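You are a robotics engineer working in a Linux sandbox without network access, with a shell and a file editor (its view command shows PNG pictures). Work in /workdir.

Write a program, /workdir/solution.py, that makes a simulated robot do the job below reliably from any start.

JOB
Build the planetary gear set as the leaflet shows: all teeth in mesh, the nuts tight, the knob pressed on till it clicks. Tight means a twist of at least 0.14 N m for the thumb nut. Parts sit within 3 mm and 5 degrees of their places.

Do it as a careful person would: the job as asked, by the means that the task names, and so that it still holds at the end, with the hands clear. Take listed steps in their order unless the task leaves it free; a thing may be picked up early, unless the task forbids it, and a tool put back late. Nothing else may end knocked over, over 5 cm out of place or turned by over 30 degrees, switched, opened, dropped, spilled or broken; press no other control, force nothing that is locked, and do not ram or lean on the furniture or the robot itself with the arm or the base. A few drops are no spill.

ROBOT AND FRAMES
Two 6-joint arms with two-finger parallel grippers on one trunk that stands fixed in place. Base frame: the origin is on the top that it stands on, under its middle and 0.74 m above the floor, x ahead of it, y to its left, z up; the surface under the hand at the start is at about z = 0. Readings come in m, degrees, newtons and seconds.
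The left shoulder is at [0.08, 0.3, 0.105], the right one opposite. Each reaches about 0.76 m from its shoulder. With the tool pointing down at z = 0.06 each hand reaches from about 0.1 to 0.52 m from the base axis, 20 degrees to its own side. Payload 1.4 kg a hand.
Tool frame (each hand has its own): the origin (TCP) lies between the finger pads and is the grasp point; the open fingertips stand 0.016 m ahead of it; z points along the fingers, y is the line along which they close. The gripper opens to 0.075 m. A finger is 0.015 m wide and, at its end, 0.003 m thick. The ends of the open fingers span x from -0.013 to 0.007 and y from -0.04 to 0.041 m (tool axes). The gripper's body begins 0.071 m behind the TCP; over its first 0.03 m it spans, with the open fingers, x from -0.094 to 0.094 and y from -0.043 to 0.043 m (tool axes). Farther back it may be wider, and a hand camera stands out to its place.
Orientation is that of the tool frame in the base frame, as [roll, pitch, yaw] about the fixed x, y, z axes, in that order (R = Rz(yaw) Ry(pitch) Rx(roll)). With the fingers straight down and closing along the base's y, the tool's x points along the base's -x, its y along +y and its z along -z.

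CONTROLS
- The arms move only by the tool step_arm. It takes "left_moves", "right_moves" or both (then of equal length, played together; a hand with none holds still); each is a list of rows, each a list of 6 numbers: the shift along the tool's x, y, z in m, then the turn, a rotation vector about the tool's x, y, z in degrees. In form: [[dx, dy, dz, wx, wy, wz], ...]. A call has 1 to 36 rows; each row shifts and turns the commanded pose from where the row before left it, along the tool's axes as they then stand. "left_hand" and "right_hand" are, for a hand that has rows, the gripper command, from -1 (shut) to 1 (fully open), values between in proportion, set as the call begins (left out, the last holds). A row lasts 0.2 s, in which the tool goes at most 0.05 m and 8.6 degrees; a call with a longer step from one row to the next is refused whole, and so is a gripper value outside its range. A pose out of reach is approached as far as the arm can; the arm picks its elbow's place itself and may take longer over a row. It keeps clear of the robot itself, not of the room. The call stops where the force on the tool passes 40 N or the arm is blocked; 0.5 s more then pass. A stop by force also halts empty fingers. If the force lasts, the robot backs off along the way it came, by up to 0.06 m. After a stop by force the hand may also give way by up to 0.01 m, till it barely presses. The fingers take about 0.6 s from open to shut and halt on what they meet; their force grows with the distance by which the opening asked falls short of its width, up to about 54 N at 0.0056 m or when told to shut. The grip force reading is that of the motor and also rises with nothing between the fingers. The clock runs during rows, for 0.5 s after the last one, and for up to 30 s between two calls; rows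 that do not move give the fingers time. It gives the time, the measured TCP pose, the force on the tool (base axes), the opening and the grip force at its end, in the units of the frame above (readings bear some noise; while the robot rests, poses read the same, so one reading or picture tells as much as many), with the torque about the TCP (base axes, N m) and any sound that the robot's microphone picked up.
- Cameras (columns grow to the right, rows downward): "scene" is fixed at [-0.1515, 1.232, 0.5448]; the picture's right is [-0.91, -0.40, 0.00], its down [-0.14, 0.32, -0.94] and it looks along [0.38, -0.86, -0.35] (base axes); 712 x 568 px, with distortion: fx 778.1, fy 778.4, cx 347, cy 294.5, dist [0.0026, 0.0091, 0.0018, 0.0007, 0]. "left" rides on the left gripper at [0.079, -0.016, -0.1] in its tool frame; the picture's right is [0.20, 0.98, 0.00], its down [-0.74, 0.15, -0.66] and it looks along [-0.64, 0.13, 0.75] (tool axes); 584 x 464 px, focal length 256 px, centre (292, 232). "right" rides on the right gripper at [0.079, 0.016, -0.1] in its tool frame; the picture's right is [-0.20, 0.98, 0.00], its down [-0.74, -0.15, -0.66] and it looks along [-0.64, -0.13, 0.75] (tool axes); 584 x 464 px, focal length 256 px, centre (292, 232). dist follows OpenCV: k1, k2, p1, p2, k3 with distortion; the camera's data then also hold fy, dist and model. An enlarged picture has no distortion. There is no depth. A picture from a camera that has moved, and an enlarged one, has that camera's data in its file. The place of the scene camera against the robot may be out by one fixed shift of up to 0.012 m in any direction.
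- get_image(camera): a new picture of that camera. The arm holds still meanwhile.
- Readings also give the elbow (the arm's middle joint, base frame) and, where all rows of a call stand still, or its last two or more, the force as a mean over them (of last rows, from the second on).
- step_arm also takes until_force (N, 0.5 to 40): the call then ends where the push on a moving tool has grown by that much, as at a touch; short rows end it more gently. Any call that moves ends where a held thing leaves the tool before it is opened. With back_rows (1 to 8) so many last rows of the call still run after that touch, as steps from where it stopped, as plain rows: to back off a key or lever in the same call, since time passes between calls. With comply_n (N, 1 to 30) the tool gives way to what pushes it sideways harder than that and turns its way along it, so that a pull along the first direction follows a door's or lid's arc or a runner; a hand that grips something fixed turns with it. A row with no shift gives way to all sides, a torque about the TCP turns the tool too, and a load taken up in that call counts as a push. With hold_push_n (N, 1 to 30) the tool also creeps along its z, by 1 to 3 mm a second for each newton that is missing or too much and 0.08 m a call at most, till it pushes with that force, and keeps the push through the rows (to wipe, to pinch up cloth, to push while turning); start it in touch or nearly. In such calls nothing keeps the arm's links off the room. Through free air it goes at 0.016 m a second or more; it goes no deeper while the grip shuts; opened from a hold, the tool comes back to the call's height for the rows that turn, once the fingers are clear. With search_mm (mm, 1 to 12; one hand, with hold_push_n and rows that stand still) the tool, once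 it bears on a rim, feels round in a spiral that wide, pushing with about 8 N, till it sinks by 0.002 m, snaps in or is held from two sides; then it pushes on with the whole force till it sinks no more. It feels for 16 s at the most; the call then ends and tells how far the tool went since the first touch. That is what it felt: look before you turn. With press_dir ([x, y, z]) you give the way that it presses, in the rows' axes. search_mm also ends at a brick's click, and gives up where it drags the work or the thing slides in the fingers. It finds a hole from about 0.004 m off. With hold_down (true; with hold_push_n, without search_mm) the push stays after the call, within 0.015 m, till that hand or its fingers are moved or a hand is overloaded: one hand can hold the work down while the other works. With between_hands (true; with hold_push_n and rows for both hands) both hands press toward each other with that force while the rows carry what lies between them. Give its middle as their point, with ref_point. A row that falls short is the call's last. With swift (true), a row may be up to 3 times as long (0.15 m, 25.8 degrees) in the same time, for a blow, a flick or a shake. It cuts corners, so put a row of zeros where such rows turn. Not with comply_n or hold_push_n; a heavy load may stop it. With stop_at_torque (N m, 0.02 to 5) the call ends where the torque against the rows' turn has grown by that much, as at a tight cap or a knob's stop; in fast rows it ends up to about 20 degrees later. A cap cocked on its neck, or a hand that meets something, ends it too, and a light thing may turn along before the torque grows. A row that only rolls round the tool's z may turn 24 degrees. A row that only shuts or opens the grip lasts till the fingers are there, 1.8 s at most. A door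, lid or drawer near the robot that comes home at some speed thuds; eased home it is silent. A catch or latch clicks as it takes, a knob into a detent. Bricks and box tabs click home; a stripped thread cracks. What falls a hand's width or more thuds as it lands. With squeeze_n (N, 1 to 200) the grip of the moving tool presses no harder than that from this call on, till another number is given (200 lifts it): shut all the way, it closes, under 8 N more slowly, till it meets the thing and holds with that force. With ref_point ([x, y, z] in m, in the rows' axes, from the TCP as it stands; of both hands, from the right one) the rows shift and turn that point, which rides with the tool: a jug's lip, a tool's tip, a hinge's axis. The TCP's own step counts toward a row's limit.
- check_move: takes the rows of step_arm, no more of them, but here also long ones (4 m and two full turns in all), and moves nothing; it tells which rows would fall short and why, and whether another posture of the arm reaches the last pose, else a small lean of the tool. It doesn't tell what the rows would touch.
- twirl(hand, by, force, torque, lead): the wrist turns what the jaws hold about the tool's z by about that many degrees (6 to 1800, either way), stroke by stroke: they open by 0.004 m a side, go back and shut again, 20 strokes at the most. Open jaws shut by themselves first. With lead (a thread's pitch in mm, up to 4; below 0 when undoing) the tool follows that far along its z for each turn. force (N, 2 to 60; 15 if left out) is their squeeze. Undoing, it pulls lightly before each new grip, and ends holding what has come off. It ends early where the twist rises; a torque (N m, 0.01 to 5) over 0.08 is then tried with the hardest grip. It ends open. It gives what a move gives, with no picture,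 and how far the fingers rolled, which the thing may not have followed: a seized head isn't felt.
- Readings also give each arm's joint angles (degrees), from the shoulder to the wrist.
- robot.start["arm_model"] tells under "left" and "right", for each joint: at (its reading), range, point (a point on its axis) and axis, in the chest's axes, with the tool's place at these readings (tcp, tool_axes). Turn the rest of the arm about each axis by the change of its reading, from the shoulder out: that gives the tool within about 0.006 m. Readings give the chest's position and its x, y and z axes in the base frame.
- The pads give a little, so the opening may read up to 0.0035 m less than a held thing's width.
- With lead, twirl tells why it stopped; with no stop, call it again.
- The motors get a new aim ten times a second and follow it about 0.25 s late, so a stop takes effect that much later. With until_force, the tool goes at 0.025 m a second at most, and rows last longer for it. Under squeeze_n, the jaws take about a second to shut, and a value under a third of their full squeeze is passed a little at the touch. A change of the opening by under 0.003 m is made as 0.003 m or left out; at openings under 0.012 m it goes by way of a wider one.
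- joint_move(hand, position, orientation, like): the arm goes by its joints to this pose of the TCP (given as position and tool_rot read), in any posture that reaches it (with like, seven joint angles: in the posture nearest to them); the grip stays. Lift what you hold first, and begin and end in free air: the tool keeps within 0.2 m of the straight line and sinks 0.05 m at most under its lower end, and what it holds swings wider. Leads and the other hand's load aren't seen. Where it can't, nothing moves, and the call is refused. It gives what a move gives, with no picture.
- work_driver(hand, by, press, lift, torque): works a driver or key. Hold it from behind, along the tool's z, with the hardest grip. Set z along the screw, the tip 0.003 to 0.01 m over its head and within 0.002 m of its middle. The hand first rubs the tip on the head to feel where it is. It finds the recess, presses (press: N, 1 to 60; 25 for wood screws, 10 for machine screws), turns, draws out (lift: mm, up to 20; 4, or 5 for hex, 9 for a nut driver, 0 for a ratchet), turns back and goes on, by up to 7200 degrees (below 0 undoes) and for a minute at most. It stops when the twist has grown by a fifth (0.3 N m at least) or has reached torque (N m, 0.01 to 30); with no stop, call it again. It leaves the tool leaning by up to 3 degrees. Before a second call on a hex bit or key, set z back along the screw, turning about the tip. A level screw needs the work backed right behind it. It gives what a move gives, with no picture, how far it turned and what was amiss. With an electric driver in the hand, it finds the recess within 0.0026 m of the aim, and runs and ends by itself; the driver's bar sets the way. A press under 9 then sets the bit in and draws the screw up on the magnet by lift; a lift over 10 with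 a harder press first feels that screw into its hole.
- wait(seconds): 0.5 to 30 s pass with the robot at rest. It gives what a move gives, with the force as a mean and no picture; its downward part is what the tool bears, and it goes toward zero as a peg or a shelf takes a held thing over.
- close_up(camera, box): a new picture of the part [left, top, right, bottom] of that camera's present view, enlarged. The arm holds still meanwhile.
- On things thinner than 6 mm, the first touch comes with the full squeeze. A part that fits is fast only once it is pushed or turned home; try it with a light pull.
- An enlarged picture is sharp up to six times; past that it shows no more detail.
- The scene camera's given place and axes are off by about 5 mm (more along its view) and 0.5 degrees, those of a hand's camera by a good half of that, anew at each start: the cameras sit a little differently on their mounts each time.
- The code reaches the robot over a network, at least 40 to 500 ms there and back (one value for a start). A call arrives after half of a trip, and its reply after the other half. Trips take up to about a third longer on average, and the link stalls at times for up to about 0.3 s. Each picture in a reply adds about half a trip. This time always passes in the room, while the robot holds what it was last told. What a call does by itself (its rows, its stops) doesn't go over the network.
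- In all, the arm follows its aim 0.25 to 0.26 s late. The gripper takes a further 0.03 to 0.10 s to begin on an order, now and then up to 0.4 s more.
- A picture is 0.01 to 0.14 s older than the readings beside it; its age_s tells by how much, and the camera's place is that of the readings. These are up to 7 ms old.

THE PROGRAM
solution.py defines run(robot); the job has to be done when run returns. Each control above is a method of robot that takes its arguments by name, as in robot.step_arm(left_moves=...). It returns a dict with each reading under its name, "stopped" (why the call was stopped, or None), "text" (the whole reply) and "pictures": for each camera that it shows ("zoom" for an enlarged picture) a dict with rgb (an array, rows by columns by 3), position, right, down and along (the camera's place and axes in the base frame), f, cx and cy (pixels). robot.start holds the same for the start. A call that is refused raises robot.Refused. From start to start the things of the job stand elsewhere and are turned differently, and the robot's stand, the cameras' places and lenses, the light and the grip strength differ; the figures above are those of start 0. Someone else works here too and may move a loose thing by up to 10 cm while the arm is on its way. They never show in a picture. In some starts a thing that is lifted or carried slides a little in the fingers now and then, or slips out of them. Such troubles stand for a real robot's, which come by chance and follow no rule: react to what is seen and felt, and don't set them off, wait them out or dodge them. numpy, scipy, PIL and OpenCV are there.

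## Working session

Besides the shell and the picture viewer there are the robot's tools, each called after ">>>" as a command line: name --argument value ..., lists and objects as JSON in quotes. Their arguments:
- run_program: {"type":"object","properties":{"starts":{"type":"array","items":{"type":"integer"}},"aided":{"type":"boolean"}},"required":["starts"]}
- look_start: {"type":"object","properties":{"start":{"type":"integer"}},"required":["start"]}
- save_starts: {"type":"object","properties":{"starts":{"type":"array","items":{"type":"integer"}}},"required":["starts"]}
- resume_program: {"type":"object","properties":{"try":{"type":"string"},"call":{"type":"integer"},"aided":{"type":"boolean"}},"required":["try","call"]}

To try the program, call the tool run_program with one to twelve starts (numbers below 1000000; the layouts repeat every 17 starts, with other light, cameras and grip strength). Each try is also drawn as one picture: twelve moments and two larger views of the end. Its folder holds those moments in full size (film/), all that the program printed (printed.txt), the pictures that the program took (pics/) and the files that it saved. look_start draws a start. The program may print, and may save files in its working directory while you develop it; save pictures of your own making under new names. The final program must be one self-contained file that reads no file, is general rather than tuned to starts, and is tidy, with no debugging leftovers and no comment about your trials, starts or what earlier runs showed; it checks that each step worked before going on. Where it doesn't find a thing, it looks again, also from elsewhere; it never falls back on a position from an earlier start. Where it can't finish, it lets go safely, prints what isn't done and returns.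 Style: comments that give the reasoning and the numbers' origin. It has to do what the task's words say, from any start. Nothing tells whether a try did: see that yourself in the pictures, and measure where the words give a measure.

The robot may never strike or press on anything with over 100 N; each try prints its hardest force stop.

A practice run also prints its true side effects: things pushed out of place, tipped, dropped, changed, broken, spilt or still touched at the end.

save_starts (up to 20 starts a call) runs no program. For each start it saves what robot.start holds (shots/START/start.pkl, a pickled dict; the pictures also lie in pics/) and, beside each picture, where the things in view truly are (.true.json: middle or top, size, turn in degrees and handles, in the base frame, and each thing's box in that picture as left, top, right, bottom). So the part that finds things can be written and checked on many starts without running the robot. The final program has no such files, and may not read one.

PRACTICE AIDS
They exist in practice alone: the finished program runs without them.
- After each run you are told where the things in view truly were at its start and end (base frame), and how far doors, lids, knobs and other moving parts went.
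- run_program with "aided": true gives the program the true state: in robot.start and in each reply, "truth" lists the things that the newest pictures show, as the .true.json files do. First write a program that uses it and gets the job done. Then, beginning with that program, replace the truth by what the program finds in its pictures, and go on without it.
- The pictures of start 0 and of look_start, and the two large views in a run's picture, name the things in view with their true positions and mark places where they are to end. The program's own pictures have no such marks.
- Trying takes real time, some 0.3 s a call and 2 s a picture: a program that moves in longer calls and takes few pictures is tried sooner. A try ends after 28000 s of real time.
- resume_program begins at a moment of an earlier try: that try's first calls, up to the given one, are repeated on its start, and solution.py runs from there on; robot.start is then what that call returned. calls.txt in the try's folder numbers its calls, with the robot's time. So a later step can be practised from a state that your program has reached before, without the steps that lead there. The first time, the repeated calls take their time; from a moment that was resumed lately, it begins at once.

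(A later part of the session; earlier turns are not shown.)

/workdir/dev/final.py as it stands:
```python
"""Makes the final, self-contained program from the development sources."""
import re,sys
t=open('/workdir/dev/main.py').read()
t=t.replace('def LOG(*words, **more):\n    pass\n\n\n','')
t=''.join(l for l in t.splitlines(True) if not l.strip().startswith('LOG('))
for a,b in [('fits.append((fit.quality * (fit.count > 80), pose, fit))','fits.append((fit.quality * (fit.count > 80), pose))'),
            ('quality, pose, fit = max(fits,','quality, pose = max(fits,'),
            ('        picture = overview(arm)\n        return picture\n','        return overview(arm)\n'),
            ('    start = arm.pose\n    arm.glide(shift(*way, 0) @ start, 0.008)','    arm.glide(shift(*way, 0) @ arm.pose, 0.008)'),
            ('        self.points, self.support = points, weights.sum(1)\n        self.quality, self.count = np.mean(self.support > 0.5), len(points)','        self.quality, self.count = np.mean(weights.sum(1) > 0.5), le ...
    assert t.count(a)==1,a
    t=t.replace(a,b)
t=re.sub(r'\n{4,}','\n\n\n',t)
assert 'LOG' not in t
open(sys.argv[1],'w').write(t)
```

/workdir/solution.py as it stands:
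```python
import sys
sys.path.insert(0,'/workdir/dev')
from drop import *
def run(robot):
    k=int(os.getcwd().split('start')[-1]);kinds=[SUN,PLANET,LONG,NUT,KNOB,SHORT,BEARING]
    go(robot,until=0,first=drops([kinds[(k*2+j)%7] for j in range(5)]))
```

```bash
cd /workdir/dev; python final.py /workdir/solution.py; cd ../runs; for s in 7 11 8 12; do echo "== $s"; sed -n '/dropped knob/,/result/p' 036_start$s/log.txt | grep -vE "sink|at grasp|closed|^[0-9]+ things" | sed 's/  */ /g' | cut -c1-100 | head -16; done
```

```text
== 7
459 ######## dropped knob [289.8 454. 119.6]
462 look #78
465 look #79
465 ==== pick knob left [195.8 574.7] r 0.306 tilt 0
467 sight knob [-4.9 2.7 -3.4] z -3.36 q0.25 n156 #80
468 sight knob [-8.9 3.6 -2.4] z -2.43 q0.20 n153 #81
469 TROUBLE the knob is not as it was seen
470 ==== stand up knob [178.4 90. 50. ]
470 ==== pick knob left [193.3 589. ] r 0.318 tilt 50
472 sight knob [0.9 1.9 1. ] z 47.4 q0.92 n213 #82
472 TROUBLE the knob has to be taken another way
473 ==== stand up knob [177.9 180. 0. ]
473 ==== pick knob left [194.2 590.9] r 0.32 tilt 0
475 sight knob [-0.2 -2.7 -0.7] z 46.6 q0.92 n205 #83
477 sight knob [-0.5 -0. -0. ] z 46.6 q0.94 n202 #84
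482 held knob [-0.5 0.4 -0.3] lean 179 slid 0.881 [-0.5 0.4 -0.3] 179 q0.89 n194 #85
== 11
388 ######## dropped knob [143.3 528.9 118.1]
391 look #72
394 look #73
487 ==== pick knob left [213. 399.8] r 0.183 tilt 0
489 sight knob [-12.5 -5.4 -3. ] z -2.96 q0.21 n154 #74
490 sight knob [-12.9 -7.2 -9.4] z -9.41 q0.25 n154 #75
491 TROUBLE the knob is not as it was seen
492 ==== stand up knob [179.3 180. 10. ]
492 ==== pick knob left [208.3 397.7] r 0.178 tilt 10
495 sight knob [1. 0.2 0.3] z 41.5 q0.94 n206 #76
498 sight knob [-0.3 -0.2 0.1] z 41.6 q0.94 n205 #77
502 held knob [ 0.8 0.3 -0.9] lean 179 slid 0.833 [ 0.8 0.3 -0.9] 179 q0.83 n198 #78
502 ==== put down knob [160. 580. 41.4]
505 held knob [ 0.1 0.1 -0.1] lean 180 slid 0.894 [ 0.2 0.1 -0.1] 180 q0.89 n198 #79
511 ==== stand up knob [179.5 180. 0. ]
511 ==== pick knob left [161.4 581. ] r 0.299 tilt 0
== 8
243 ######## dropped knob [271.7 -31.7 122.4]
246 look #44
249 look #45
342 ==== pick knob right [ 356.9 -123.7] r 0.345 tilt 0
344 sight knob [-6.9 -5.7 -5.5] z -5.49 q0.18 n156 #46
345 sight knob [-10. -1.9 -3.9] z -3.93 q0.24 n153 #47
349 look #48
352 look #49
352 TROUBLE the knob is not as it was seen
355 look #50
358 look #51
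361 look #52
364 look #53
367 look #54
370 look #55
373 look #56
== 12
276 ######## dropped knob [ 499.3 -170.9 123.1]
279 look #29
282 look #30
282 ==== pick knob right [ 420.4 -165.2] r 0.385 tilt 0
284 sight knob [-3. 6. -5.2] z -5.21 q0.24 n157 #31
285 sight knob [-3. 5.9 -5.4] z -5.45 q0.27 n157 #32
289 look #33
292 look #34
292 TROUBLE the knob is not as it was seen
292 ==== pick knob right [ 423.4 -179.1] r 0.383 tilt 0
294 sight knob [-10.7 17.4 -1.5] z -1.49 q0.26 n155 #35
295 sight knob [-10.8 17.5 -1.8] z -1.81 q0.30 n155 #36
299 look #37
302 look #38
302 TROUBLE the knob is not as it was seen
395 ==== pick knob right [ 415.6 -173.2] r 0.378 tilt 10
```

```bash
cd /workdir; ls; ls dev; wc -l dev/src/*.py solution.py; ls runs | tail -15
```

```text
dev
pics
runs
shots
solution.py
start0
__pycache__
a.png
b.png
base.py
build.sh
cal.pkl
calib.pkl
clr.py
cmdp.py
dims.py
drift.py
drive.py
drop.py
e1.py
e2.py
e3.py
e4.py
e5.py
ed.py
evalsv.py
evs.py
exp.py
f0.txt
f1.txt
f2.txt
fake.py
final.py
fit0.py
fk.sh
harness.py
hook.py
idt.py
k3.py
kin.py
kinerr.py
kinerr2.py
kinerr_g.py
last.sh
lay.py
layouts.pkl
ld.py
lint.py
m0.png
m12.png
m6.png
main.py
maps.pkl
mklay.py
mktruth.py
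mnt.py
mont.py
moved.py
near.py
old
oor.py
peek.py
pics.py
pm.py
rec.py
show.py
sol_dev.py
sol_drop.py
sol_full.py
solution_034.py
src
standfit.py
survey.py
sv.py
t.py
t2.py
t3.py
topple.py
truth.pkl
vp.py
vp2.py
    11 dev/src/00_head.py
   105 dev/src/10_math.py
   191 dev/src/20_arm.py
   267 dev/src/30_shapes.py
   203 dev/src/40_vision.py
   141 dev/src/45_blobs.py
   170 dev/src/50_bench.py
    82 dev/src/55_calib.py
   219 dev/src/60_world.py
   399 dev/src/70_handle.py
   340 dev/src/80_build.py
  2093 solution.py
  4221 total
035_start112
035_start113
035_start117
035_start89
035_start94
036_start0
036_start11
036_start12
036_start14
036_start15
036_start3
036_start4
036_start6
036_start7
036_start8
```

```bash
cd /workdir/dev; cat src/00_head.py src/70_handle.py
```

```text
"""Builds the planetary gear set on its stand, in the leaflet's order.

1. Both hand cameras sweep the table. Colour and outline tell where the stand, the parts and the leaflet are.
2. Views of the stand calibrate both arms. The arm nearer to the stand builds; the other one only hands parts over.
3. Each part is looked at closely, picked up, measured in the fingers, led down to its seat and seen to sit there.
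   Parts that are too far out, hemmed in or fallen over are first moved to where they can be taken.
4. Each nut is turned till the wrist feels it tight, and the knob is pressed till it clicks.

Lengths are in metres and angles in radians, unless a comment says otherwise.
"""



# ---------------------------------------------------------------- picking up and putting down


class Grip:
    """How a part is held: its width there, the fingertips' height over its foot, and the sites (x, y, yaw) on it.

    Each site serves again after each of so many equal turns about the part's axis.
    """

    def __init__(self, width, height, sites=((0, 0, 0),), turns=24):
        self.width, self.height, self.sites = width, height, sites
        self.turns = np.arange(turns) * TAU / turns

    def holds(self, tilt):
        """The tool's poses in the part's frame. A tilted hand stands on one corner of its fingertips."""
        corner, behind = (0.0075, 0.0068) if tilt >= 0 else (-0.006, -0.0068)
        tool = shift(-behind * (1 - abs(tilt) / rad(60)), 0, 0) @ turn(1, np.pi - tilt) @ shift(-corner, 0, -TIP)
        return [standing(x, y, self.height, yaw) @ tool for x, y, yaw in self.sites]


# Gears are held by their hubs, the ring by its wall, the carrier by an arm, and the long spacer above a planet's hub.
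GRIPS = {
    SHORT: Grip(0.016, 0.0015),
    BEARING: Grip(0.022, 0.001),
    PLANET: Grip(0.029, 0.014),
    SUN: Grip(0.018, 0.02),
    RING: Grip(0.013, 0.0025, [(0.0612, 0, TAU / 4), (0.0612, 0, -TAU / 4)]),
    LONG: Grip(0.0146, 0.0185),
    CARRIER: Grip(0.022, 0.001, [(0, 0.03, TAU / 4), (0, 0.03, -TAU / 4)], 3),
    NUT: Grip(0.026, 0.004),
    KNOB: Grip(0.042, 0.030),
}
HOOKS = {RING: (-0.046, 0, 0.008), CARRIER: (0, 0, 0.004)}  # where the shut fingertips go to drag them
PLAY = 0.012  # how much wider than a part the fingers stand when they come down round it
RELEASE = 0.005  # and when they let it go on the stand
LOOK = 0.055  # height from which a part on the table is looked at; above all loose parts
ENTRY = POST_TOP + 0.012  # height of a part's foot on its way over the posts
CLEAR = 0.103  # above everything on the stand, the knob included
# Tilting the hand lengthens its reach, but takes the camera down: past 30 degrees it sees the stand too flat.
MOUNT_TILTS = rad([0, 10, 20, 30])
TILTS = rad([0, 10, 20, 30, -15, 40, -25, 45, 50, 55])
HEADINGS = rad(np.arange(0, 360, 15))


def raised(tool, height, slant=0.5):
    """The tool lifted by this height, and drawn back against its tilt, which spares reach."""
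    return shift(*-slant * height * tool[:2, 2], height) @ tool


def stations(room, poses, hold, heights, slant, least, enough, spare=rad(5)):
    """Yields those poses of a part that the hand can serve, with a gap of at least least at all these heights.

    The best come first: with a gap of enough, the wrist near its middle and the elbow bent.
    """
    found = []
    for pose in poses:
        path = [room.arm.joints(raised(pose @ hold, height, slant), spare) for height in heights]
        if all(q is not None for q in path):
            gap = enough
            for q in path:
                gap = room.gap(q, gap) if gap > least else gap
            if gap > least:
                found.append((0.3 * abs(path[0][5]) - 1.5 * min(path[-1][2], rad(55)) - 3 * gap / enough, pose, path))
    for _, pose, path in sorted(found, key=lambda station: station[0]):
        if room.allows([tucked(path[-1]), path[-1], path[0]]):
            yield pose


def some(found, count=1):
    return list(itertools.islice(found, count))


def turned(shape, pose):
    return [pose @ turn(2, angle) for angle in GRIPS[shape].turns]


def girth(thing):
    """A thing's width where the fingers take it. A fallen part is taken by its waist."""
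    return 2 * thing.shape.radius + 0.001 if thing.fallen else GRIPS[thing.shape].width


def table_stations(bench, arm, thing, hold, poses, least=0.003, spare=rad(5)):
    room = bench.room(arm, girth(thing) + PLAY, without=thing)
    return stations(room, poses, hold, (0, 0.02, LOOK), 0.5, least, 0.015, spare)


def stand_stations(bench, shape, hold, seat, least=0.001, spare=rad(6)):
    room = bench.room(bench.builder, GRIPS[shape].width + RELEASE)
    heights = np.linspace(0, ENTRY - seat[2, 3], 4)
    return some(stations(room, turned(shape, bench.stand @ seat), hold, heights, 0, least, 0.006, spare))


def sight(bench, arm, thing, search):
    """Corrects a loose part's pose from an enlarged picture.

    If it isn't there as charted, it may be of another kind or have fallen over; else the surroundings are looked over.
    """
    shape, fallen = thing.shape, thing.fallen
    doubt = leeway(shape, 0.01, 0.1) if fallen else np.multiply(leeway(shape, 0.01, 0.01), (1, 1, 0.3, 1, 1, 1))
    for _ in range(2):
        picture = photograph(arm, surroundings(shape, thing.pose, search + 0.002))
        fit = (fit_any_turn if search > 0.005 else Fit)(picture, shape, thing.pose, doubt, bench.cover(arm), search)
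        LOG('sight', shape.name, (fit.pose[:3, 3] - thing.pose[:3, 3]) * 1e3, 'z', fit.pose[2, 3] * 1e3, fit=fit)
        if fit.quality > PRESENT and abs(fit.pose[2, 3] - thing.pose[2, 3]) < 0.015:
            thing.pose = fit.pose if fallen else levelled(fit.pose)
            return
        search += 0.01
    fit, thing.votes = bench.blobs(picture).identify(thing.place), {}
    rise(arm)
    if fit:
        thing.confirm(fit.shape, fit.pose)
    else:
        thing.misses += 1
        bench.look_round(thing.place)
    raise Trouble("the %s is not as it was seen" % shape.name)


def first_search(bench, arm, thing):
    """How far off a part may have been charted: that grows with the range, and the helper is less well calibrated."""
    return 0.015 + 0.05 * max(0, norm(thing.place - arm.base) - 0.45) + 0.01 * (arm is not bench.builder)


def inspect(arm):
    """Finds how the load lies in the fingers; it may have slid."""
    load = arm.load
    picture = photograph(arm, surroundings(load.shape, arm.pose @ load.pose, 0.008))
    guess = picture.tool @ load.pose
    fit = Fit(picture, load.shape, guess, leeway(load.shape, 0.001, 0.01), search=0.002)
    slid = fit_any_turn(picture, load.shape, guess, leeway(load.shape, 0.004, 0.1), search=0.007)
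    LOG('held', load.shape.name, ((inv(picture.tool) @ fit.pose)[:3, 3] - load.pose[:3, 3]) * 1e3, 'lean', np.degrees(lean_of(fit.pose)), 'slid', slid.quality, ((inv(picture.tool) @ slid.pose)[:3, 3] - load.pose[:3, 3]) * 1e3, np.degrees(lean_of(slid.pose)), fit=fit)
    if slid.quality > fit.quality + 0.08:
        fit = slid
    if fit.quality < PRESENT:
        raise Trouble("the %s lies badly in the fingers" % load.shape.name)
    load.pose = inv(picture.tool) @ fit.pose


def pick(bench, arm, thing, hold, pose):
    """Takes a thing off the table, with this hold on it as if it stood at pose."""
    shape, width = thing.shape, girth(thing)
    LOG('==== pick', shape.name, arm.name, thing.place * 1e3, 'r', norm(thing.place - arm.base), 'tilt', np.degrees(np.pi - lean_of(pose @ hold)))
    bench.reach(arm, raised(pose @ hold, LOOK), width + PLAY)
    over = Body((shape.solids, pose)).top - Body(*hand_groups(pose @ hold, width)[:2]).bottom + 0.005
    for search, height in ((first_search(bench, arm, thing), over), (0.003, 0)):
        sight(bench, arm, thing, search)
        spin = yaw_of(inv(thing.pose) @ pose)
        pose = thing.pose @ turn(2, spin - wrap(spin, shape.period) if shape is CARRIER else spin)
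        on_table = shift(0, 0, -Body((shape.solids, pose)).bottom) @ pose
        if height and not some(table_stations(bench, arm, thing, hold, [on_table], -0.002, 0)):
            raise Trouble("the %s has to be taken another way" % shape.name)
        arm.glide(raised(pose @ hold, height), 0.015 if height else 0.005)  # slowly at last: the tips may meet the table
    arm.settle(pose @ hold, 0.001, 0.001, 3)
    LOG('at grasp', (arm.pose[:3, 3] - (pose @ hold)[:3, 3]) * 1e3, arm.force)
    if norm((arm.pose - pose @ hold)[:3, 3]) > 0.005:
        raise Trouble("the fingers do not get down round the %s" % shape.name)
    arm.grip(0)
    LOG('closed', arm.width * 1e3, (arm.pose[:3, 3] - (pose @ hold)[:3, 3]) * 1e3, arm.force)
    if not -0.0045 < arm.width - width < 0.002:  # the pads give by up to 3.5 mm
        arm.grip(width + PLAY)
        raise Trouble("the fingers did not close on the %s as they should" % shape.name)
    arm.load = Thing(shape, inv(arm.pose) @ thing.pose)
    arm.load.pose[1, 3] = inv(hold)[1, 3]  # the fingers have drawn it to their middle
    arm.load.origin = thing.pose
    bench.loose.remove(thing)
    bench.stale = True
    arm.glide(raised(arm.pose, LOOK))
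    inspect(arm)


def put_down(bench, arm, pose):
    """Stands the load on the table, feeling for its top."""
    load = arm.load
    LOG('==== put down', load.shape.name, pose[:3, 3] * 1e3)
    bench.reach(arm, raised(pose @ inv(load.pose), LOOK))
    with contextlib.suppress(Trouble):
        inspect(arm)
    arm.glide(raised(pose @ inv(load.pose), 0.012))
    arm.settle(raised(pose @ inv(load.pose), 0.012), 0.003, 0.003, 2)
    arm.sink(0.03, arm.pose[:2, 3])
    arm.ease()
    thing, arm.load = Thing(load.shape, pose), None
    thing.confirm(load.shape, arm.pose @ load.pose)
    bench.loose.append(thing)
    arm.grip(arm.width + 0.002 + PLAY)
    arm.glide(raised(arm.pose, LOOK))


def rise(arm):
    """Draws the hand up till it and its load are clear of the work, or as far as it can: straight up if possible."""
    lowest = act(arm.pose, [(0, 0, TIP)] + ([arm.load.pose[:3, 3]] if arm.load else []))[:, 2].min()
    for share, slant in itertools.product((1, 0.6, 0.3), (0, 0.5, 1.5)):
        path = arm.line_to(raised(arm.pose, share * (CLEAR - lowest), slant))
        if lowest < CLEAR - 0.003 and all(q is not None for q in path):
            arm.follow(path, 0.015, 1)
            return


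# ---------------------------------------------------------------- getting a part within easy reach


def grasps(bench, arm, things, tilt, holds, tried):
    """Ways (arm, thing, hold, pose) to take one of these things at this tilt, unless that failed before."""
    for thing, hold in itertools.product(sorted(things, key=lambda thing: norm(thing.place - arm.base)), holds):
        key = arm.name, *thing.place.round(2), tilt
        if key not in tried:
            for pose in some(table_stations(bench, arm, thing, hold, turned(thing.shape, standing(*thing.place, 0, yaw_of(thing.pose))))):
                yield key, (arm, thing, hold, pose)


def staging(bench, arm, thing, hold, mounting, lean=0.0):
    """A pose on bare wood, apart from everything, where this arm can put the thing and the builder can take it."""
    places = bench.builder.base + grid(0.44, 0.02)
    reach, radius = norm(places - bench.builder.base, axis=1), thing.shape.radius
    footprint = np.vstack([circle(radius + 0.02, 12), circle(radius / 2, 6)])
    fit = (bench.table.shares(places[:, None] + footprint)[..., 0].min(1) > 0.6) & (reach > 0.17) & (reach < 0.5)
    for other in bench.around() + [Thing(STAND, bench.stand)]:
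        fit &= norm(places - other.place, axis=1) > radius + other.shape.radius + 0.025
    cost = np.abs(reach - 0.3) + 0.6 * np.abs(norm(places - arm.base, axis=1) - 0.3) + 0.2 * norm(places - thing.place, axis=1)
    for place in places[fit][np.argsort(cost[fit])][:120:3]:
        # A part that stays on its side is left with its top toward the builder, who can then stand it up.
        yaws = [yaw for yaw in HEADINGS if lean < rad(60) or np.cos(yaw - bearing_of(bench.builder.base - place)) > 0.2]
        poses = [standing(*place, 0, yaw) @ thing.shape.lying(lean) for yaw in yaws]
        for pose in some(table_stations(bench, arm, thing, hold, poses, 0.008), 2):
            there = [Thing(thing.shape, levelled(pose))]
            if any(next(grasps(bench, bench.builder, there, tilt, holds, ()), None) for tilt, holds in mounting):
                return pose
    return None


def put_away(bench, arm):
    """Puts the load down on a free spot, or failing that where it came from."""
    shape, origin = arm.load.shape, arm.load.origin
    spot = staging(bench, arm, Thing(shape, origin), inv(arm.load.pose), [(0.0, GRIPS[shape].holds(0.0))])
    put_down(bench, arm, origin if spot is None else spot)


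def relay(bench, things, mounting, tried):
    """Moves one of these things to where the builder can take it with a mounting hold; tells whether it could."""
    helper = bench.other(bench.builder)
    for arm in bench.arms:
        bench.park(arm)
    choices = sorted(itertools.product(TILTS, bench.arms), key=lambda choice: abs(choice[0]) + rad(15) * (choice[1] is helper))
    for tilt, arm in choices:
        for key, (_, thing, hold, pose) in grasps(bench, arm, things, tilt, GRIPS[things[0].shape].holds(tilt), tried):
            if bench.stale:
                bench.table, bench.stale = TableMap(), False
                bench.notice(bench.sweep(bench.builder))
                return True
            spot = staging(bench, arm, thing, hold, mounting)
            if spot is not None:
                tried.add(key)
                pick(bench, arm, thing, hold, pose)
                # The spot was planned for the hold, whereas the load's frame goes with its teeth.
                put_down(bench, arm, spot @ turn(2, yaw_of(hold @ arm.load.pose)))
                return True
    return False


def stand_up(bench, thing, mounting, tried):
    """Turns a fallen part toward upright, taking it with the hand tilted one way and putting it down tilted the other.

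    That turns it by 90 degrees at most. Short of its tipping point it rights itself; a part on its head takes two turns.
    Tells whether it could.
    """
    if FALLS[thing.shape] == [90] and thing.pose[:2, 2] @ (thing.place - bench.builder.base) > 0:
        thing.pose = thing.pose @ shift(0, 0, thing.shape.height) @ turn(1, np.pi)  # either end will do as its top
    shape, lean, waist = thing.shape, lean_of(thing.pose), act(thing.pose, (0, 0, thing.shape.waist))
    lying, tipping = shape.lying(lean), np.arctan2(norm(shape.solids[0].corners[0, :2]), shape.waist)
    headings = HEADINGS if lean > rad(160) else [bearing_of(thing.pose[:2, 2])]
    poses = [standing(*waist[:2], 0, heading) @ lying for heading in headings]
    grip = Grip(girth(thing), max(0.001, act(lying, (0, 0, shape.waist))[2] - 0.008), [(0, 0, 0), (0, 0, np.pi)])
    for goal in [0, 0.3 * tipping, 0.6 * tipping, *rad(FALLS[shape])]:
        for arm, tilt in itertools.product(bench.arms, [*TILTS, rad(-30), rad(-35)]):
            for hold in (inv(lying) @ hold for hold in grip.holds(tilt)):
                key, tool = (arm.name, *thing.place.round(2), tilt), shape.lying(goal) @ hold
                if key in tried or Body(*hand_groups(tool, grip.width)).bottom < -0.002 or Body((PALM + CAMERA, tool)).bottom < 0.008:
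                    continue
                for pose in some(table_stations(bench, arm, thing, hold, poses)):
                    spot = staging(bench, arm, thing, hold, mounting, goal)
                    if spot is not None:
                        tried.add(key)
                        LOG('==== stand up', shape.name, np.degrees([lean, goal, tilt]))
                        pick(bench, arm, thing, hold, pose)
                        put_down(bench, arm, spot @ turn(2, yaw_of(hold @ arm.load.pose)))
                        return True
    return False


def rake(bench, thing, tried):
    """Drags the ring or the carrier from too far out, or too near an arm's foot, for any grasp; tells whether it could.

    The shut fingers reach farthest on their side, with the camera out of the table's way. They hook the ring
    inside its wall and the carrier in its hole.
    """
    arm, hook = min(bench.arms, key=lambda arm: norm(arm.base - thing.place)), HOOKS.get(thing.shape)
    reach = norm(thing.place - arm.base)
    bearing = bearing_of(thing.place - arm.base) + np.pi * (reach < 0.2)
    if hook is None or 0.2 < reach < 0.55:
        return False
    for pull, tilt, swerve, roll in itertools.product((0.1, 0.06, 0.03), rad([25, 45, 50, 55, 60, 64]), rad([0, 25, -25]), (1, -1)):
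        key, pose = (*thing.place.round(2), tilt), standing(*thing.place, 0, bearing)
        hold = hand_pose(hook, 0, tilt) @ turn(2, roll * TAU / 4) @ shift(0, 0, -TIP)
        way = polar(-pull, bearing + swerve)
        room = bench.room(arm, 0, Thing(thing.shape, inv(hold) @ inv(pose) @ thing.pose), thing)
        poses = [shift(*share * way, 0) @ pose for share in np.linspace(0, 1, 5)]
        if key not in tried and all(some(stations(room, [pose], hold, (0, 0.02, LOOK), 0.8, 0.003, 0.01, rad(0.5))) for pose in poses):
            break
    else:
        return False
    tried.add(key)
    LOG('==== rake', thing.shape.name, thing.place * 1e3, pull, np.degrees([tilt, swerve]), roll)
    bench.reach(arm, raised(pose @ hold, LOOK, 0.8), 0)
    for search, height in ((first_search(bench, arm, thing), 0.02), (0.004, 0.012)):
        sight(bench, arm, thing, search)
        tool = standing(*thing.pose[:3, 3], bearing) @ hold
        arm.glide(raised(tool, height, 0))
    arm.settle(raised(tool, 0.012, 0), 0.002, 0.003, 3)
    arm.sink(0.012, tool[:2, 3])
    start = arm.pose
    arm.glide(shift(*way, 0) @ start, 0.008)
    LOG('raked', (arm.pose[:3, 3] - start[:3, 3]) * 1e3, arm.force)
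    thing.pose, thing.votes, bench.stale = shift(*way, 0) @ thing.pose, {}, True
    arm.ease()
    rise(arm)
    bench.look_round(thing.place)
    return True


def make_way(bench, thing, tried):
    """Moves the nearest neighbour, on the robot's side if there is one, away from a thing that can't be got at."""
    toward = (bench.builder.base - thing.place) / norm(bench.builder.base - thing.place)
    for other in sorted(bench.around(thing), key=lambda other: norm(other.place - thing.place - 0.08 * toward))[:3]:
        mounting = [(tilt, GRIPS[other.shape].holds(tilt)) for tilt in MOUNT_TILTS]
        if norm(other.place - thing.place) < 0.3 and other.weight > 0.1 and not other.fallen and relay(bench, [other], mounting, tried):
            return True
    return False


def fetch(bench, shape, mounting, tried):
    """One move toward having a part in the builder's hand. Mounting lists the holds that will do, by their tilt."""
    bench.park(bench.other(bench.builder))
    if shape in FALLS and all(thing.misses for thing in bench.spare(shape)):
        bench.reconsider(shape)
    things = bench.spare(shape)
    if any(stand_up(bench, thing, mounting, tried) for thing in things if thing.fallen):
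        return
    upright = [thing for thing in things if not thing.fallen]
    if upright and upright[0].misses < 2 + len(tried) % 2:
        for tilt, holds in mounting:
            for key, way in grasps(bench, bench.builder, upright, tilt, holds, tried):
                tried.add(key)
                pick(bench, *way)
                return
        if relay(bench, upright, mounting, tried) or any(rake(bench, thing, tried) for thing in upright):
            return
    if things and (bench.weed() or any(make_way(bench, thing, tried) for thing in things if thing.misses < 2)):
        return
    bench.search(sum(key[0] == "search" for key in tried))
    tried.add(("search", len(tried)))


def hoe(bench, thing):
    """Drags a far thing in with the ring, which hangs from the level hand like a hoe's blade."""
    arm, ring = bench.builder, bench.builder.load
    held = bearing_of(inv(ring.pose)[:2, 3])
    # The blade's edge is the lowest point of the ring's top face; its x points up and its z toward the robot.
    edge = inv(ring.pose @ standing(*polar(-RING.radius, held), RING.height, held))
    room = bench.room(arm, arm.width, ring, thing)

    def at(bearing, lean, back, height):
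        behind = standing(*thing.pose[:3, 3], bearing) @ shift(thing.shape.radius + 0.008 - back, 0, 0.004 + height)
        return behind @ turn(1, -TAU / 4 - lean) @ edge

    ways = itertools.product((0.14, 0.1, 0.07), rad([0, 10, -10, 20, -20]), rad([0, 4, 8, 12]))
    for pull, swerve, lean in ways:
        way = bearing_of(thing.place - arm.base) + swerve, lean
        path = [arm.joints(at(*way, back, height), rad(1)) for height in (0, 0.04) for back in np.linspace(-0.008, pull + 0.03, 8)]
        if all(q is not None and room.gap(q) > 0.003 for q in path):
            break
    else:
        raise Trouble("the %s is out of reach" % thing.shape.name)
    LOG('==== hoe', thing.shape.name, thing.place * 1e3, pull, np.degrees([swerve, lean]))
    over = thing.shape.height + 0.008
    bench.reach(arm, at(*way, pull, max(over, 0.03)))
    inspect(arm)
    sight(bench, arm, thing, first_search(bench, arm, thing))
    arm.glide(at(*way, 0.05, over))
    arm.glide(at(*way, 0, over))
    arm.settle(at(*way, 0, 0), 0.003, 0.0015)
    LOG('behind', (arm.pose - at(*way, 0, 0))[:3, 3] * 1e3, arm.force)
    for back in np.linspace(0, pull, 5)[1:]:
        arm.glide(at(*way, back, 0), 0.008)
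        LOG('  drag', (arm.pose - at(*way, back, 0))[:3, 3] * 1e3, arm.force)
    arm.glide(at(*way, pull - 0.01, 0.05))
    thing.pose, thing.votes, bench.stale = shift(*polar(0.008 - pull, way[0]), 0) @ thing.pose, {}, True
    put_away(bench, arm)
    bench.look_round(thing.place + polar(0.03, way[0]))
```

```bash
cd /workdir/dev; cat src/80_build.py
```

```text
# ---------------------------------------------------------------- building

NUT_START, NUT_SEAT, PITCH = 0.071, 0.064, 0.00125  # a nut's foot where its thread begins and ends
NUT_OPENING = 0.038


def rock(arm, start, radius):
    """Rocks the load by half a tooth either way and leads it round a small circle, so that it finds its way in."""
    pivot = shift(*(start @ arm.load.pose)[:3, 3])
    swing, path = min(0.25, 0.004 / arm.load.shape.radius), []
    for phase in np.linspace(0, 2 * TAU, 17)[1:]:
        aside = shift(*polar(radius * (phase < 2 * TAU), phase), 0)
        path.append(arm.joints(aside @ pivot @ turn(2, swing * np.sin(0.75 * phase)) @ inv(pivot) @ start, rad(-2)))
    arm.follow(path, 0.004, 2)


def work_down(arm, stand, place, goal, enough):
    """Lowers the hand over a place till its load is at the height goal, rocking it where it is held up.

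    Tells whether it got below the height enough.
    """
    def height():
        return (inv(stand) @ arm.pose @ arm.load.pose)[2, 3]

    for radius in (0, 0.0012, 0.0022, 0.0022):
        if radius:
            rock(arm, arm.kept_to(place), radius)
            LOG('  rocked', radius * 1e3, height() * 1e3, arm.force)
        if arm.force[2] < 3 or not radius:
            arm.sink(height() - goal, place)
        if height() < enough:
            return True
    return False


def see_on_stand(bench, arm, shape, pose, margin=0.008):
    picture = photograph(arm, surroundings(shape, pose, margin))
    cover = [group for group in bench.cover(arm) if norm(group[1][:3, 3] - pose[:3, 3]) > 0.012 or group[0] is not shape.solids]
    fit = fit_any_turn(picture, shape, pose, leeway(shape, 0.002, 0.01), cover, 0.003)
    LOG('seen', shape.name, to_vector(inv(pose) @ fit.pose)[:3] * 1e3, 'z', fit.pose[2, 3] * 1e3, fit=fit)
    return fit


def meshed(bench, stand, seat):
    """The ring's seat, turned by half a tooth at most so that its gaps lie over the planets' teeth.

    With the posts a third of a turn apart, that is where 38 ring turns less 14 planet turns make half a turn.
    """
    fits = [see_on_stand(bench, bench.builder, PLANET, stand @ thing.pose) for thing in bench.built if thing.shape is PLANET]
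    phase = np.angle(sum(fit.quality ** 2 * fit.count * np.exp(14j * yaw_of(inv(stand) @ fit.pose)) for fit in fits))
    LOG('mesh', np.degrees([wrap(14 * yaw_of(inv(stand) @ fit.pose) - phase) for fit in fits]), np.degrees(wrap(phase + np.pi - 38 * yaw_of(seat))))
    return seat @ turn(2, wrap((phase + np.pi) / 38 - yaw_of(seat), RING.period))


def mount(bench, seat, gates):
    """Brings the builder's load to its seat, and lets it go. Gates are the heights at which it can catch."""
    arm, shape, level = bench.builder, bench.builder.load.shape, seat[2, 3]
    poses = stand_stations(bench, shape, inv(arm.load.pose), seat, -0.003, rad(3))
    if not poses:
        raise Trouble("the %s can't be put on as it is held" % shape.name)
    seat, stand = inv(bench.stand) @ poses[0], bench.stand

    def at(height):
        return stand @ shift(0, 0, height - level) @ seat @ inv(arm.load.pose)

    bench.reach(arm, at(ENTRY))
    stand = bench.view_stand(arm)
    inspect(arm)
    for gate in gates:
        goal = level if gate == gates[-1] else gate - 0.006
        for attempt in range(3):
            if (inv(stand) @ arm.pose @ arm.load.pose)[2, 3] > gate + 0.002 or attempt:
                if gate < POST_TOP - 0.015 or attempt:
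                    arm.glide(at(gate + 0.008 + 0.004 * attempt), 0.01)
                    stand = bench.view_stand(arm)
                    inspect(arm)
                if shape is RING:
                    seat = meshed(bench, stand, seat)
                arm.settle(at(gate + 0.004), 0.0006, 0.0015)
            LOG('gate', gate * 1e3, (inv(stand @ seat) @ arm.pose @ arm.load.pose)[:3, 3] * 1e3 + (0, 0, level * 1e3), arm.force)
            done = work_down(arm, stand, at(gate)[:2, 3], goal, min(gate - 0.0035, goal + 0.003))
            arm.ease()
            if done:
                break
        else:
            raise Trouble("the %s does not go on" % shape.name)
    LOG('seat', level * 1e3, (inv(stand @ seat) @ arm.pose @ arm.load.pose)[:3, 3] * 1e3, arm.force, arm.torque * 100)
    arm.load = None
    arm.grip(GRIPS[shape].width + RELEASE)
    arm.settle(shift(0, 0, max(ENTRY - level, shape.height + 0.012) - GRIPS[shape].height) @ arm.pose, 0.004, 0.004, 2)


def seated(bench, shape, seat):
    """Whether a part of this kind is seen on its seat, from where the hand is or else from elsewhere."""
    arm = bench.builder
    for attempt in range(3):
        if attempt:
            with contextlib.suppress(Trouble):
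                bench.look_at(arm, (bench.stand @ seat)[:2, 3])
        stand = bench.view_stand(arm)
        fit = see_on_stand(bench, arm, shape, stand @ seat)
        found = inv(stand) @ fit.pose
        if fit.quality > PRESENT and norm(found[:3, 3] - seat[:3, 3]) < 0.003:
            bench.built.append(Thing(shape, standing(*seat[:3, 3], yaw_of(found))))
            return True
    return False


def recover(bench, trouble):
    """Gets the hands clear and empty after trouble, and finds what went astray."""
    for arm in bench.arms:
        lost = arm.load and arm.emptied
        place = arm.pose[:2, 3]
        if lost:
            arm.load = None
        arm.ease()
        rise(arm)
        if arm.load:
            put_away(bench, arm)
        if lost:
            bench.look_round(place)
    if isinstance(trouble, Astray):
        bench.find_stand()


def persist(bench, task, tries):
    """Repeats a task, with a recovery after any trouble, until it tells that it is done."""
    for _ in range(tries):
        try:
            if task():
                return
        except Trouble as trouble:
            print("Trying again:", trouble)
            LOG('TROUBLE', str(trouble))
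            with contextlib.suppress(Trouble):
                recover(bench, trouble)
    raise Trouble("it did not work out in %d tries" % tries)


def gather(bench):
    """Brings in whatever lies beyond the fingers' reach, while the ring is still free to serve as a hoe."""
    tried = set()

    def task():
        far = [thing for shape in KIT if shape not in HOOKS for thing in bench.spare(shape)
               if thing.weight > 0.2 and min(norm(thing.place - arm.base) for arm in bench.arms) > 0.67]
        if far and bench.builder.load:
            hoe(bench, far[0])
        elif far:
            fetch(bench, RING, [(0.0, GRIPS[RING].holds(0.0))], tried)
        return not far

    with contextlib.suppress(Trouble):
        persist(bench, task, 12)
    recover(bench, None)


def install(bench, shape, seat, gates):
    arm, tried, unseen = bench.builder, set(), False

    def task():
        nonlocal unseen
        if not unseen and not arm.load:
            mounting = [(tilt, [hold for hold in GRIPS[shape].holds(tilt) if stand_stations(bench, shape, hold, seat)])
                        for tilt in MOUNT_TILTS]
            fetch(bench, shape, mounting, tried)
        if arm.load:
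            try:
                mount(bench, seat, gates)
            finally:
                unseen = not arm.load or arm.emptied  # even a part that slips out on the way down may land on its seat
        done = unseen and seated(bench, shape, seat)
        unseen = False
        return done

    persist(bench, task, 20)


def swing(bench, nut):
    """The longest turn that the hand can make round a nut: its hold, and its yaws, clockwise."""
    room, best = bench.room(bench.builder, NUT_OPENING), (0, None, [])
    yaws = bearing_of(nut[:2, 3] - bench.builder.base) - rad(np.arange(-150, 151, 7.5))
    for tilt in MOUNT_TILTS:
        hold = GRIPS[NUT].holds(tilt)[0]
        free = [bool(some(stations(room, [standing(*nut[:2, 3], NUT_SEAT, yaw)], hold, (0, 0.01), 0, 0.001, 0.002))) for yaw in yaws]
        for is_free, run in itertools.groupby(zip(free, yaws), key=lambda pair: pair[0]):
            run = [yaw for _, yaw in run]
            best = max(best, (is_free * (len(run) - 10 * tilt), hold, run), key=lambda choice: choice[0])
        if len(best[2]) > 26:
            break
    if len(best[2]) < 4:
        raise Trouble("the hand has no room to turn the nut")
    return best[1:]


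def screw(bench, thing):
    """Runs a nut down and tightens it, stroke by stroke; tells whether it is tight.

    Its twist grows to 0.2 N m within some 20 degrees of meeting the carrier, and steeply after that. The reading
    is good to 0.1 N m, so 0.35 N m read is safely over the 0.14 N m asked for.
    """
    arm, nut = bench.builder, bench.stand @ thing.pose
    hold, yaws = swing(bench, nut)
    LOG('==== screw', len(yaws) * 7.5, np.degrees(np.pi - lean_of(hold)))

    def at(yaw, height=0.0):
        return standing(*nut[:2, 3], nut[2, 3] + height, yaw) @ hold

    above = [yaw for yaw in yaws if arm.joints(at(yaw, 0.018), rad(3)) is not None]
    yaw = above[0] if above else yaws[0]
    bench.reach(arm, at(yaw, 0.018), NUT_OPENING)
    nut = bench.view_stand(arm) @ thing.pose
    arm.glide(at(yaw, 0.003))
    for _ in range(int(1.5 * (NUT_START - NUT_SEAT) / PITCH * TAU / (yaws[0] - yaws[-1])) + 3):
        arm.follow([arm.joints(at(back, 0.001), rad(-2)) for back in yaws[::-1] if back >= yaw], rest=1)
        fit = see_on_stand(bench, arm, NUT, nut, 0.006)
        if fit.quality < PRESENT:
            raise Astray("the nut is not where it was")
        nut = levelled(fit.pose)
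        thing.pose[2, 3] = nut[2, 3]
        arm.settle(at(yaws[0]), 0.001, 0.0015, 3)
        arm.grip(0)
        if arm.width < GRIPS[NUT].width - 0.004:
            arm.grip(NUT_OPENING)
            raise Trouble("the fingers missed the nut")
        # The stroke leans on the nut by a millimetre, so that its thread takes.
        stroke = [arm.joints(at(yaw, PITCH * (yaw - yaws[0]) / TAU - 0.001), rad(-2)) for yaw in yaws[1:]]
        try:
            stopped = arm.follow(stroke, expected="torque", stop_at_torque=0.15)
            LOG('stroke', stopped, np.degrees(wrap(yaw_of(arm.pose @ inv(hold)) - yaws[-1])), (arm.pose @ inv(hold) - nut)[:3, 3] * 1e3, arm.force, arm.torque * 100)
            tight = stopped and nut[2, 3] < NUT_SEAT + 0.003 and twist(arm, nut)
        finally:
            arm.grip(NUT_OPENING)
        yaw = yaws[0] + wrap(yaw_of(arm.pose @ inv(hold)) - yaws[0] + np.pi - 0.5) - np.pi + 0.5
        if tight:
            fit = see_on_stand(bench, arm, NUT, nut, 0.006)
            thing.pose[2, 3] = NUT_SEAT
            rise(arm)
            return fit.quality > PRESENT and fit.pose[2, 3] < NUT_SEAT + 0.0025
    rise(arm)
    return False


def twist(arm, nut):
    """Turns the held nut on in small steps; tells whether the twist got to the full amount."""
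    pivot = shift(*nut[:3, 3])
    for _ in range(12):
        q = arm.joints(pivot @ turn(2, rad(-3)) @ inv(pivot) @ arm.pose, rad(1))
        if q is None:
            break
        arm.follow([q], rest=2)
        LOG('  twist', arm.torque * 100, arm.force, arm.width * 1e3)
        if arm.torque[2] > 0.35:
            return True
    return False


def press(bench, thing):
    """Presses on the middle of the knob with the shut fingertips; tells whether it clicked."""
    arm, knob = bench.builder, bench.stand @ thing.pose
    room, tips = bench.room(arm, 0), Grip(0, KNOB.height + 0.002)
    ways = some((pose, hold) for tilt in TILTS for hold in tips.holds(tilt)
                for pose in stations(room, turned(KNOB, knob), hold, (0, 0.012), 0, 0.0005, 0.002))
    if not ways:
        raise Trouble("the knob is out of reach")
    pose, hold = ways[0]
    bench.reach(arm, raised(pose @ hold, 0.012, 0))
    arm.settle(raised(pose @ hold, 0.012, 0), 0.003, 0.003, 2)
    arm.grip(0)
    fit = see_on_stand(bench, arm, KNOB, bench.view_stand(arm) @ thing.pose)
    if fit.quality < PRESENT:
        raise Astray("the knob is not where it was")
    tool = standing(*fit.pose[:3, 3], yaw_of(pose)) @ hold
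    arm.settle(raised(tool, 0.003, 0), 0.001, 0.002)
    for _ in range(20):
        # Each leg adds 3 to 5 N, and sets the yielding wrist upright again. The robot itself stops at 40 N.
        stopped = arm.glide(raised(tool, arm.pose[2, 3] - tool[2, 3] - 0.005, 0), 0.003, 2, expected="force")
        LOG('  press', (arm.pose[:3, 3] - tool[:3, 3]) * 1e3, arm.force, arm.heard)
        if stopped or clicked(arm):
            break
    arm.ease()
    arm.glide(raised(tool, 0.012, 0), 0.005)
    return clicked(arm)


def clicked(arm):
    return "snap" in arm.heard or "click" in arm.heard


# The leaflet's steps: the part, its seats, the height of its foot there, and the heights at which it can catch
# on the way down (the top of a post, of a bearing, of the middle pin, of the planets' teeth, of the carrier, of the sun).
MIDDLE = np.zeros((1, 2))
STEPS = [
    (SHORT, POSTS, DISC_TOP, [POST_TOP]),
    (BEARING, POSTS, 0.022, [POST_TOP]),
    (PLANET, POSTS, 0.022, [0.029]),
    (SUN, MIDDLE, 0.022, [PIN_TOP, 0.034]),
    (RING, MIDDLE, 0.022, [0.034]),
    (LONG, POSTS, 0.029, [POST_TOP]),
    (CARRIER, MIDDLE, 0.055, [POST_TOP]),
    (NUT, POSTS, NUT_START, [POST_TOP]),
    (KNOB, MIDDLE, 0.053, [0.063, 0.060]),
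]


def build(bench, shape, places, level, gates):
    for place in places:
        bench.builder.heard = ""
        install(bench, shape, shift(*place, level), gates)
        thing = bench.built[-1]
        if shape is NUT:
            persist(bench, lambda: screw(bench, thing), 4)
        if shape is KNOB:
            persist(bench, lambda: clicked(bench.builder) or press(bench, thing), 4)


def withdraw(bench):
    """Puts down whatever is still held, and parks the arms."""
    with contextlib.suppress(Trouble):
        recover(bench, None)
    for arm in bench.arms:
        with contextlib.suppress(Trouble):
            bench.park(arm)


def run(robot):
    bench, steps = Bench(robot), list(STEPS)
    try:
        bench.survey()
        gather(bench)
        while steps:
            build(bench, *steps[0])
            steps.pop(0)
        print("The gear set is built: nuts tight, knob clicked on.")
    except Exception as trouble:  # whatever went wrong, the hands are to end empty and clear
        print("Not done: %s (%s)." % (", ".join(step[0].name for step in steps), trouble))
    if bench.stand is not None:
        withdraw(bench)
```

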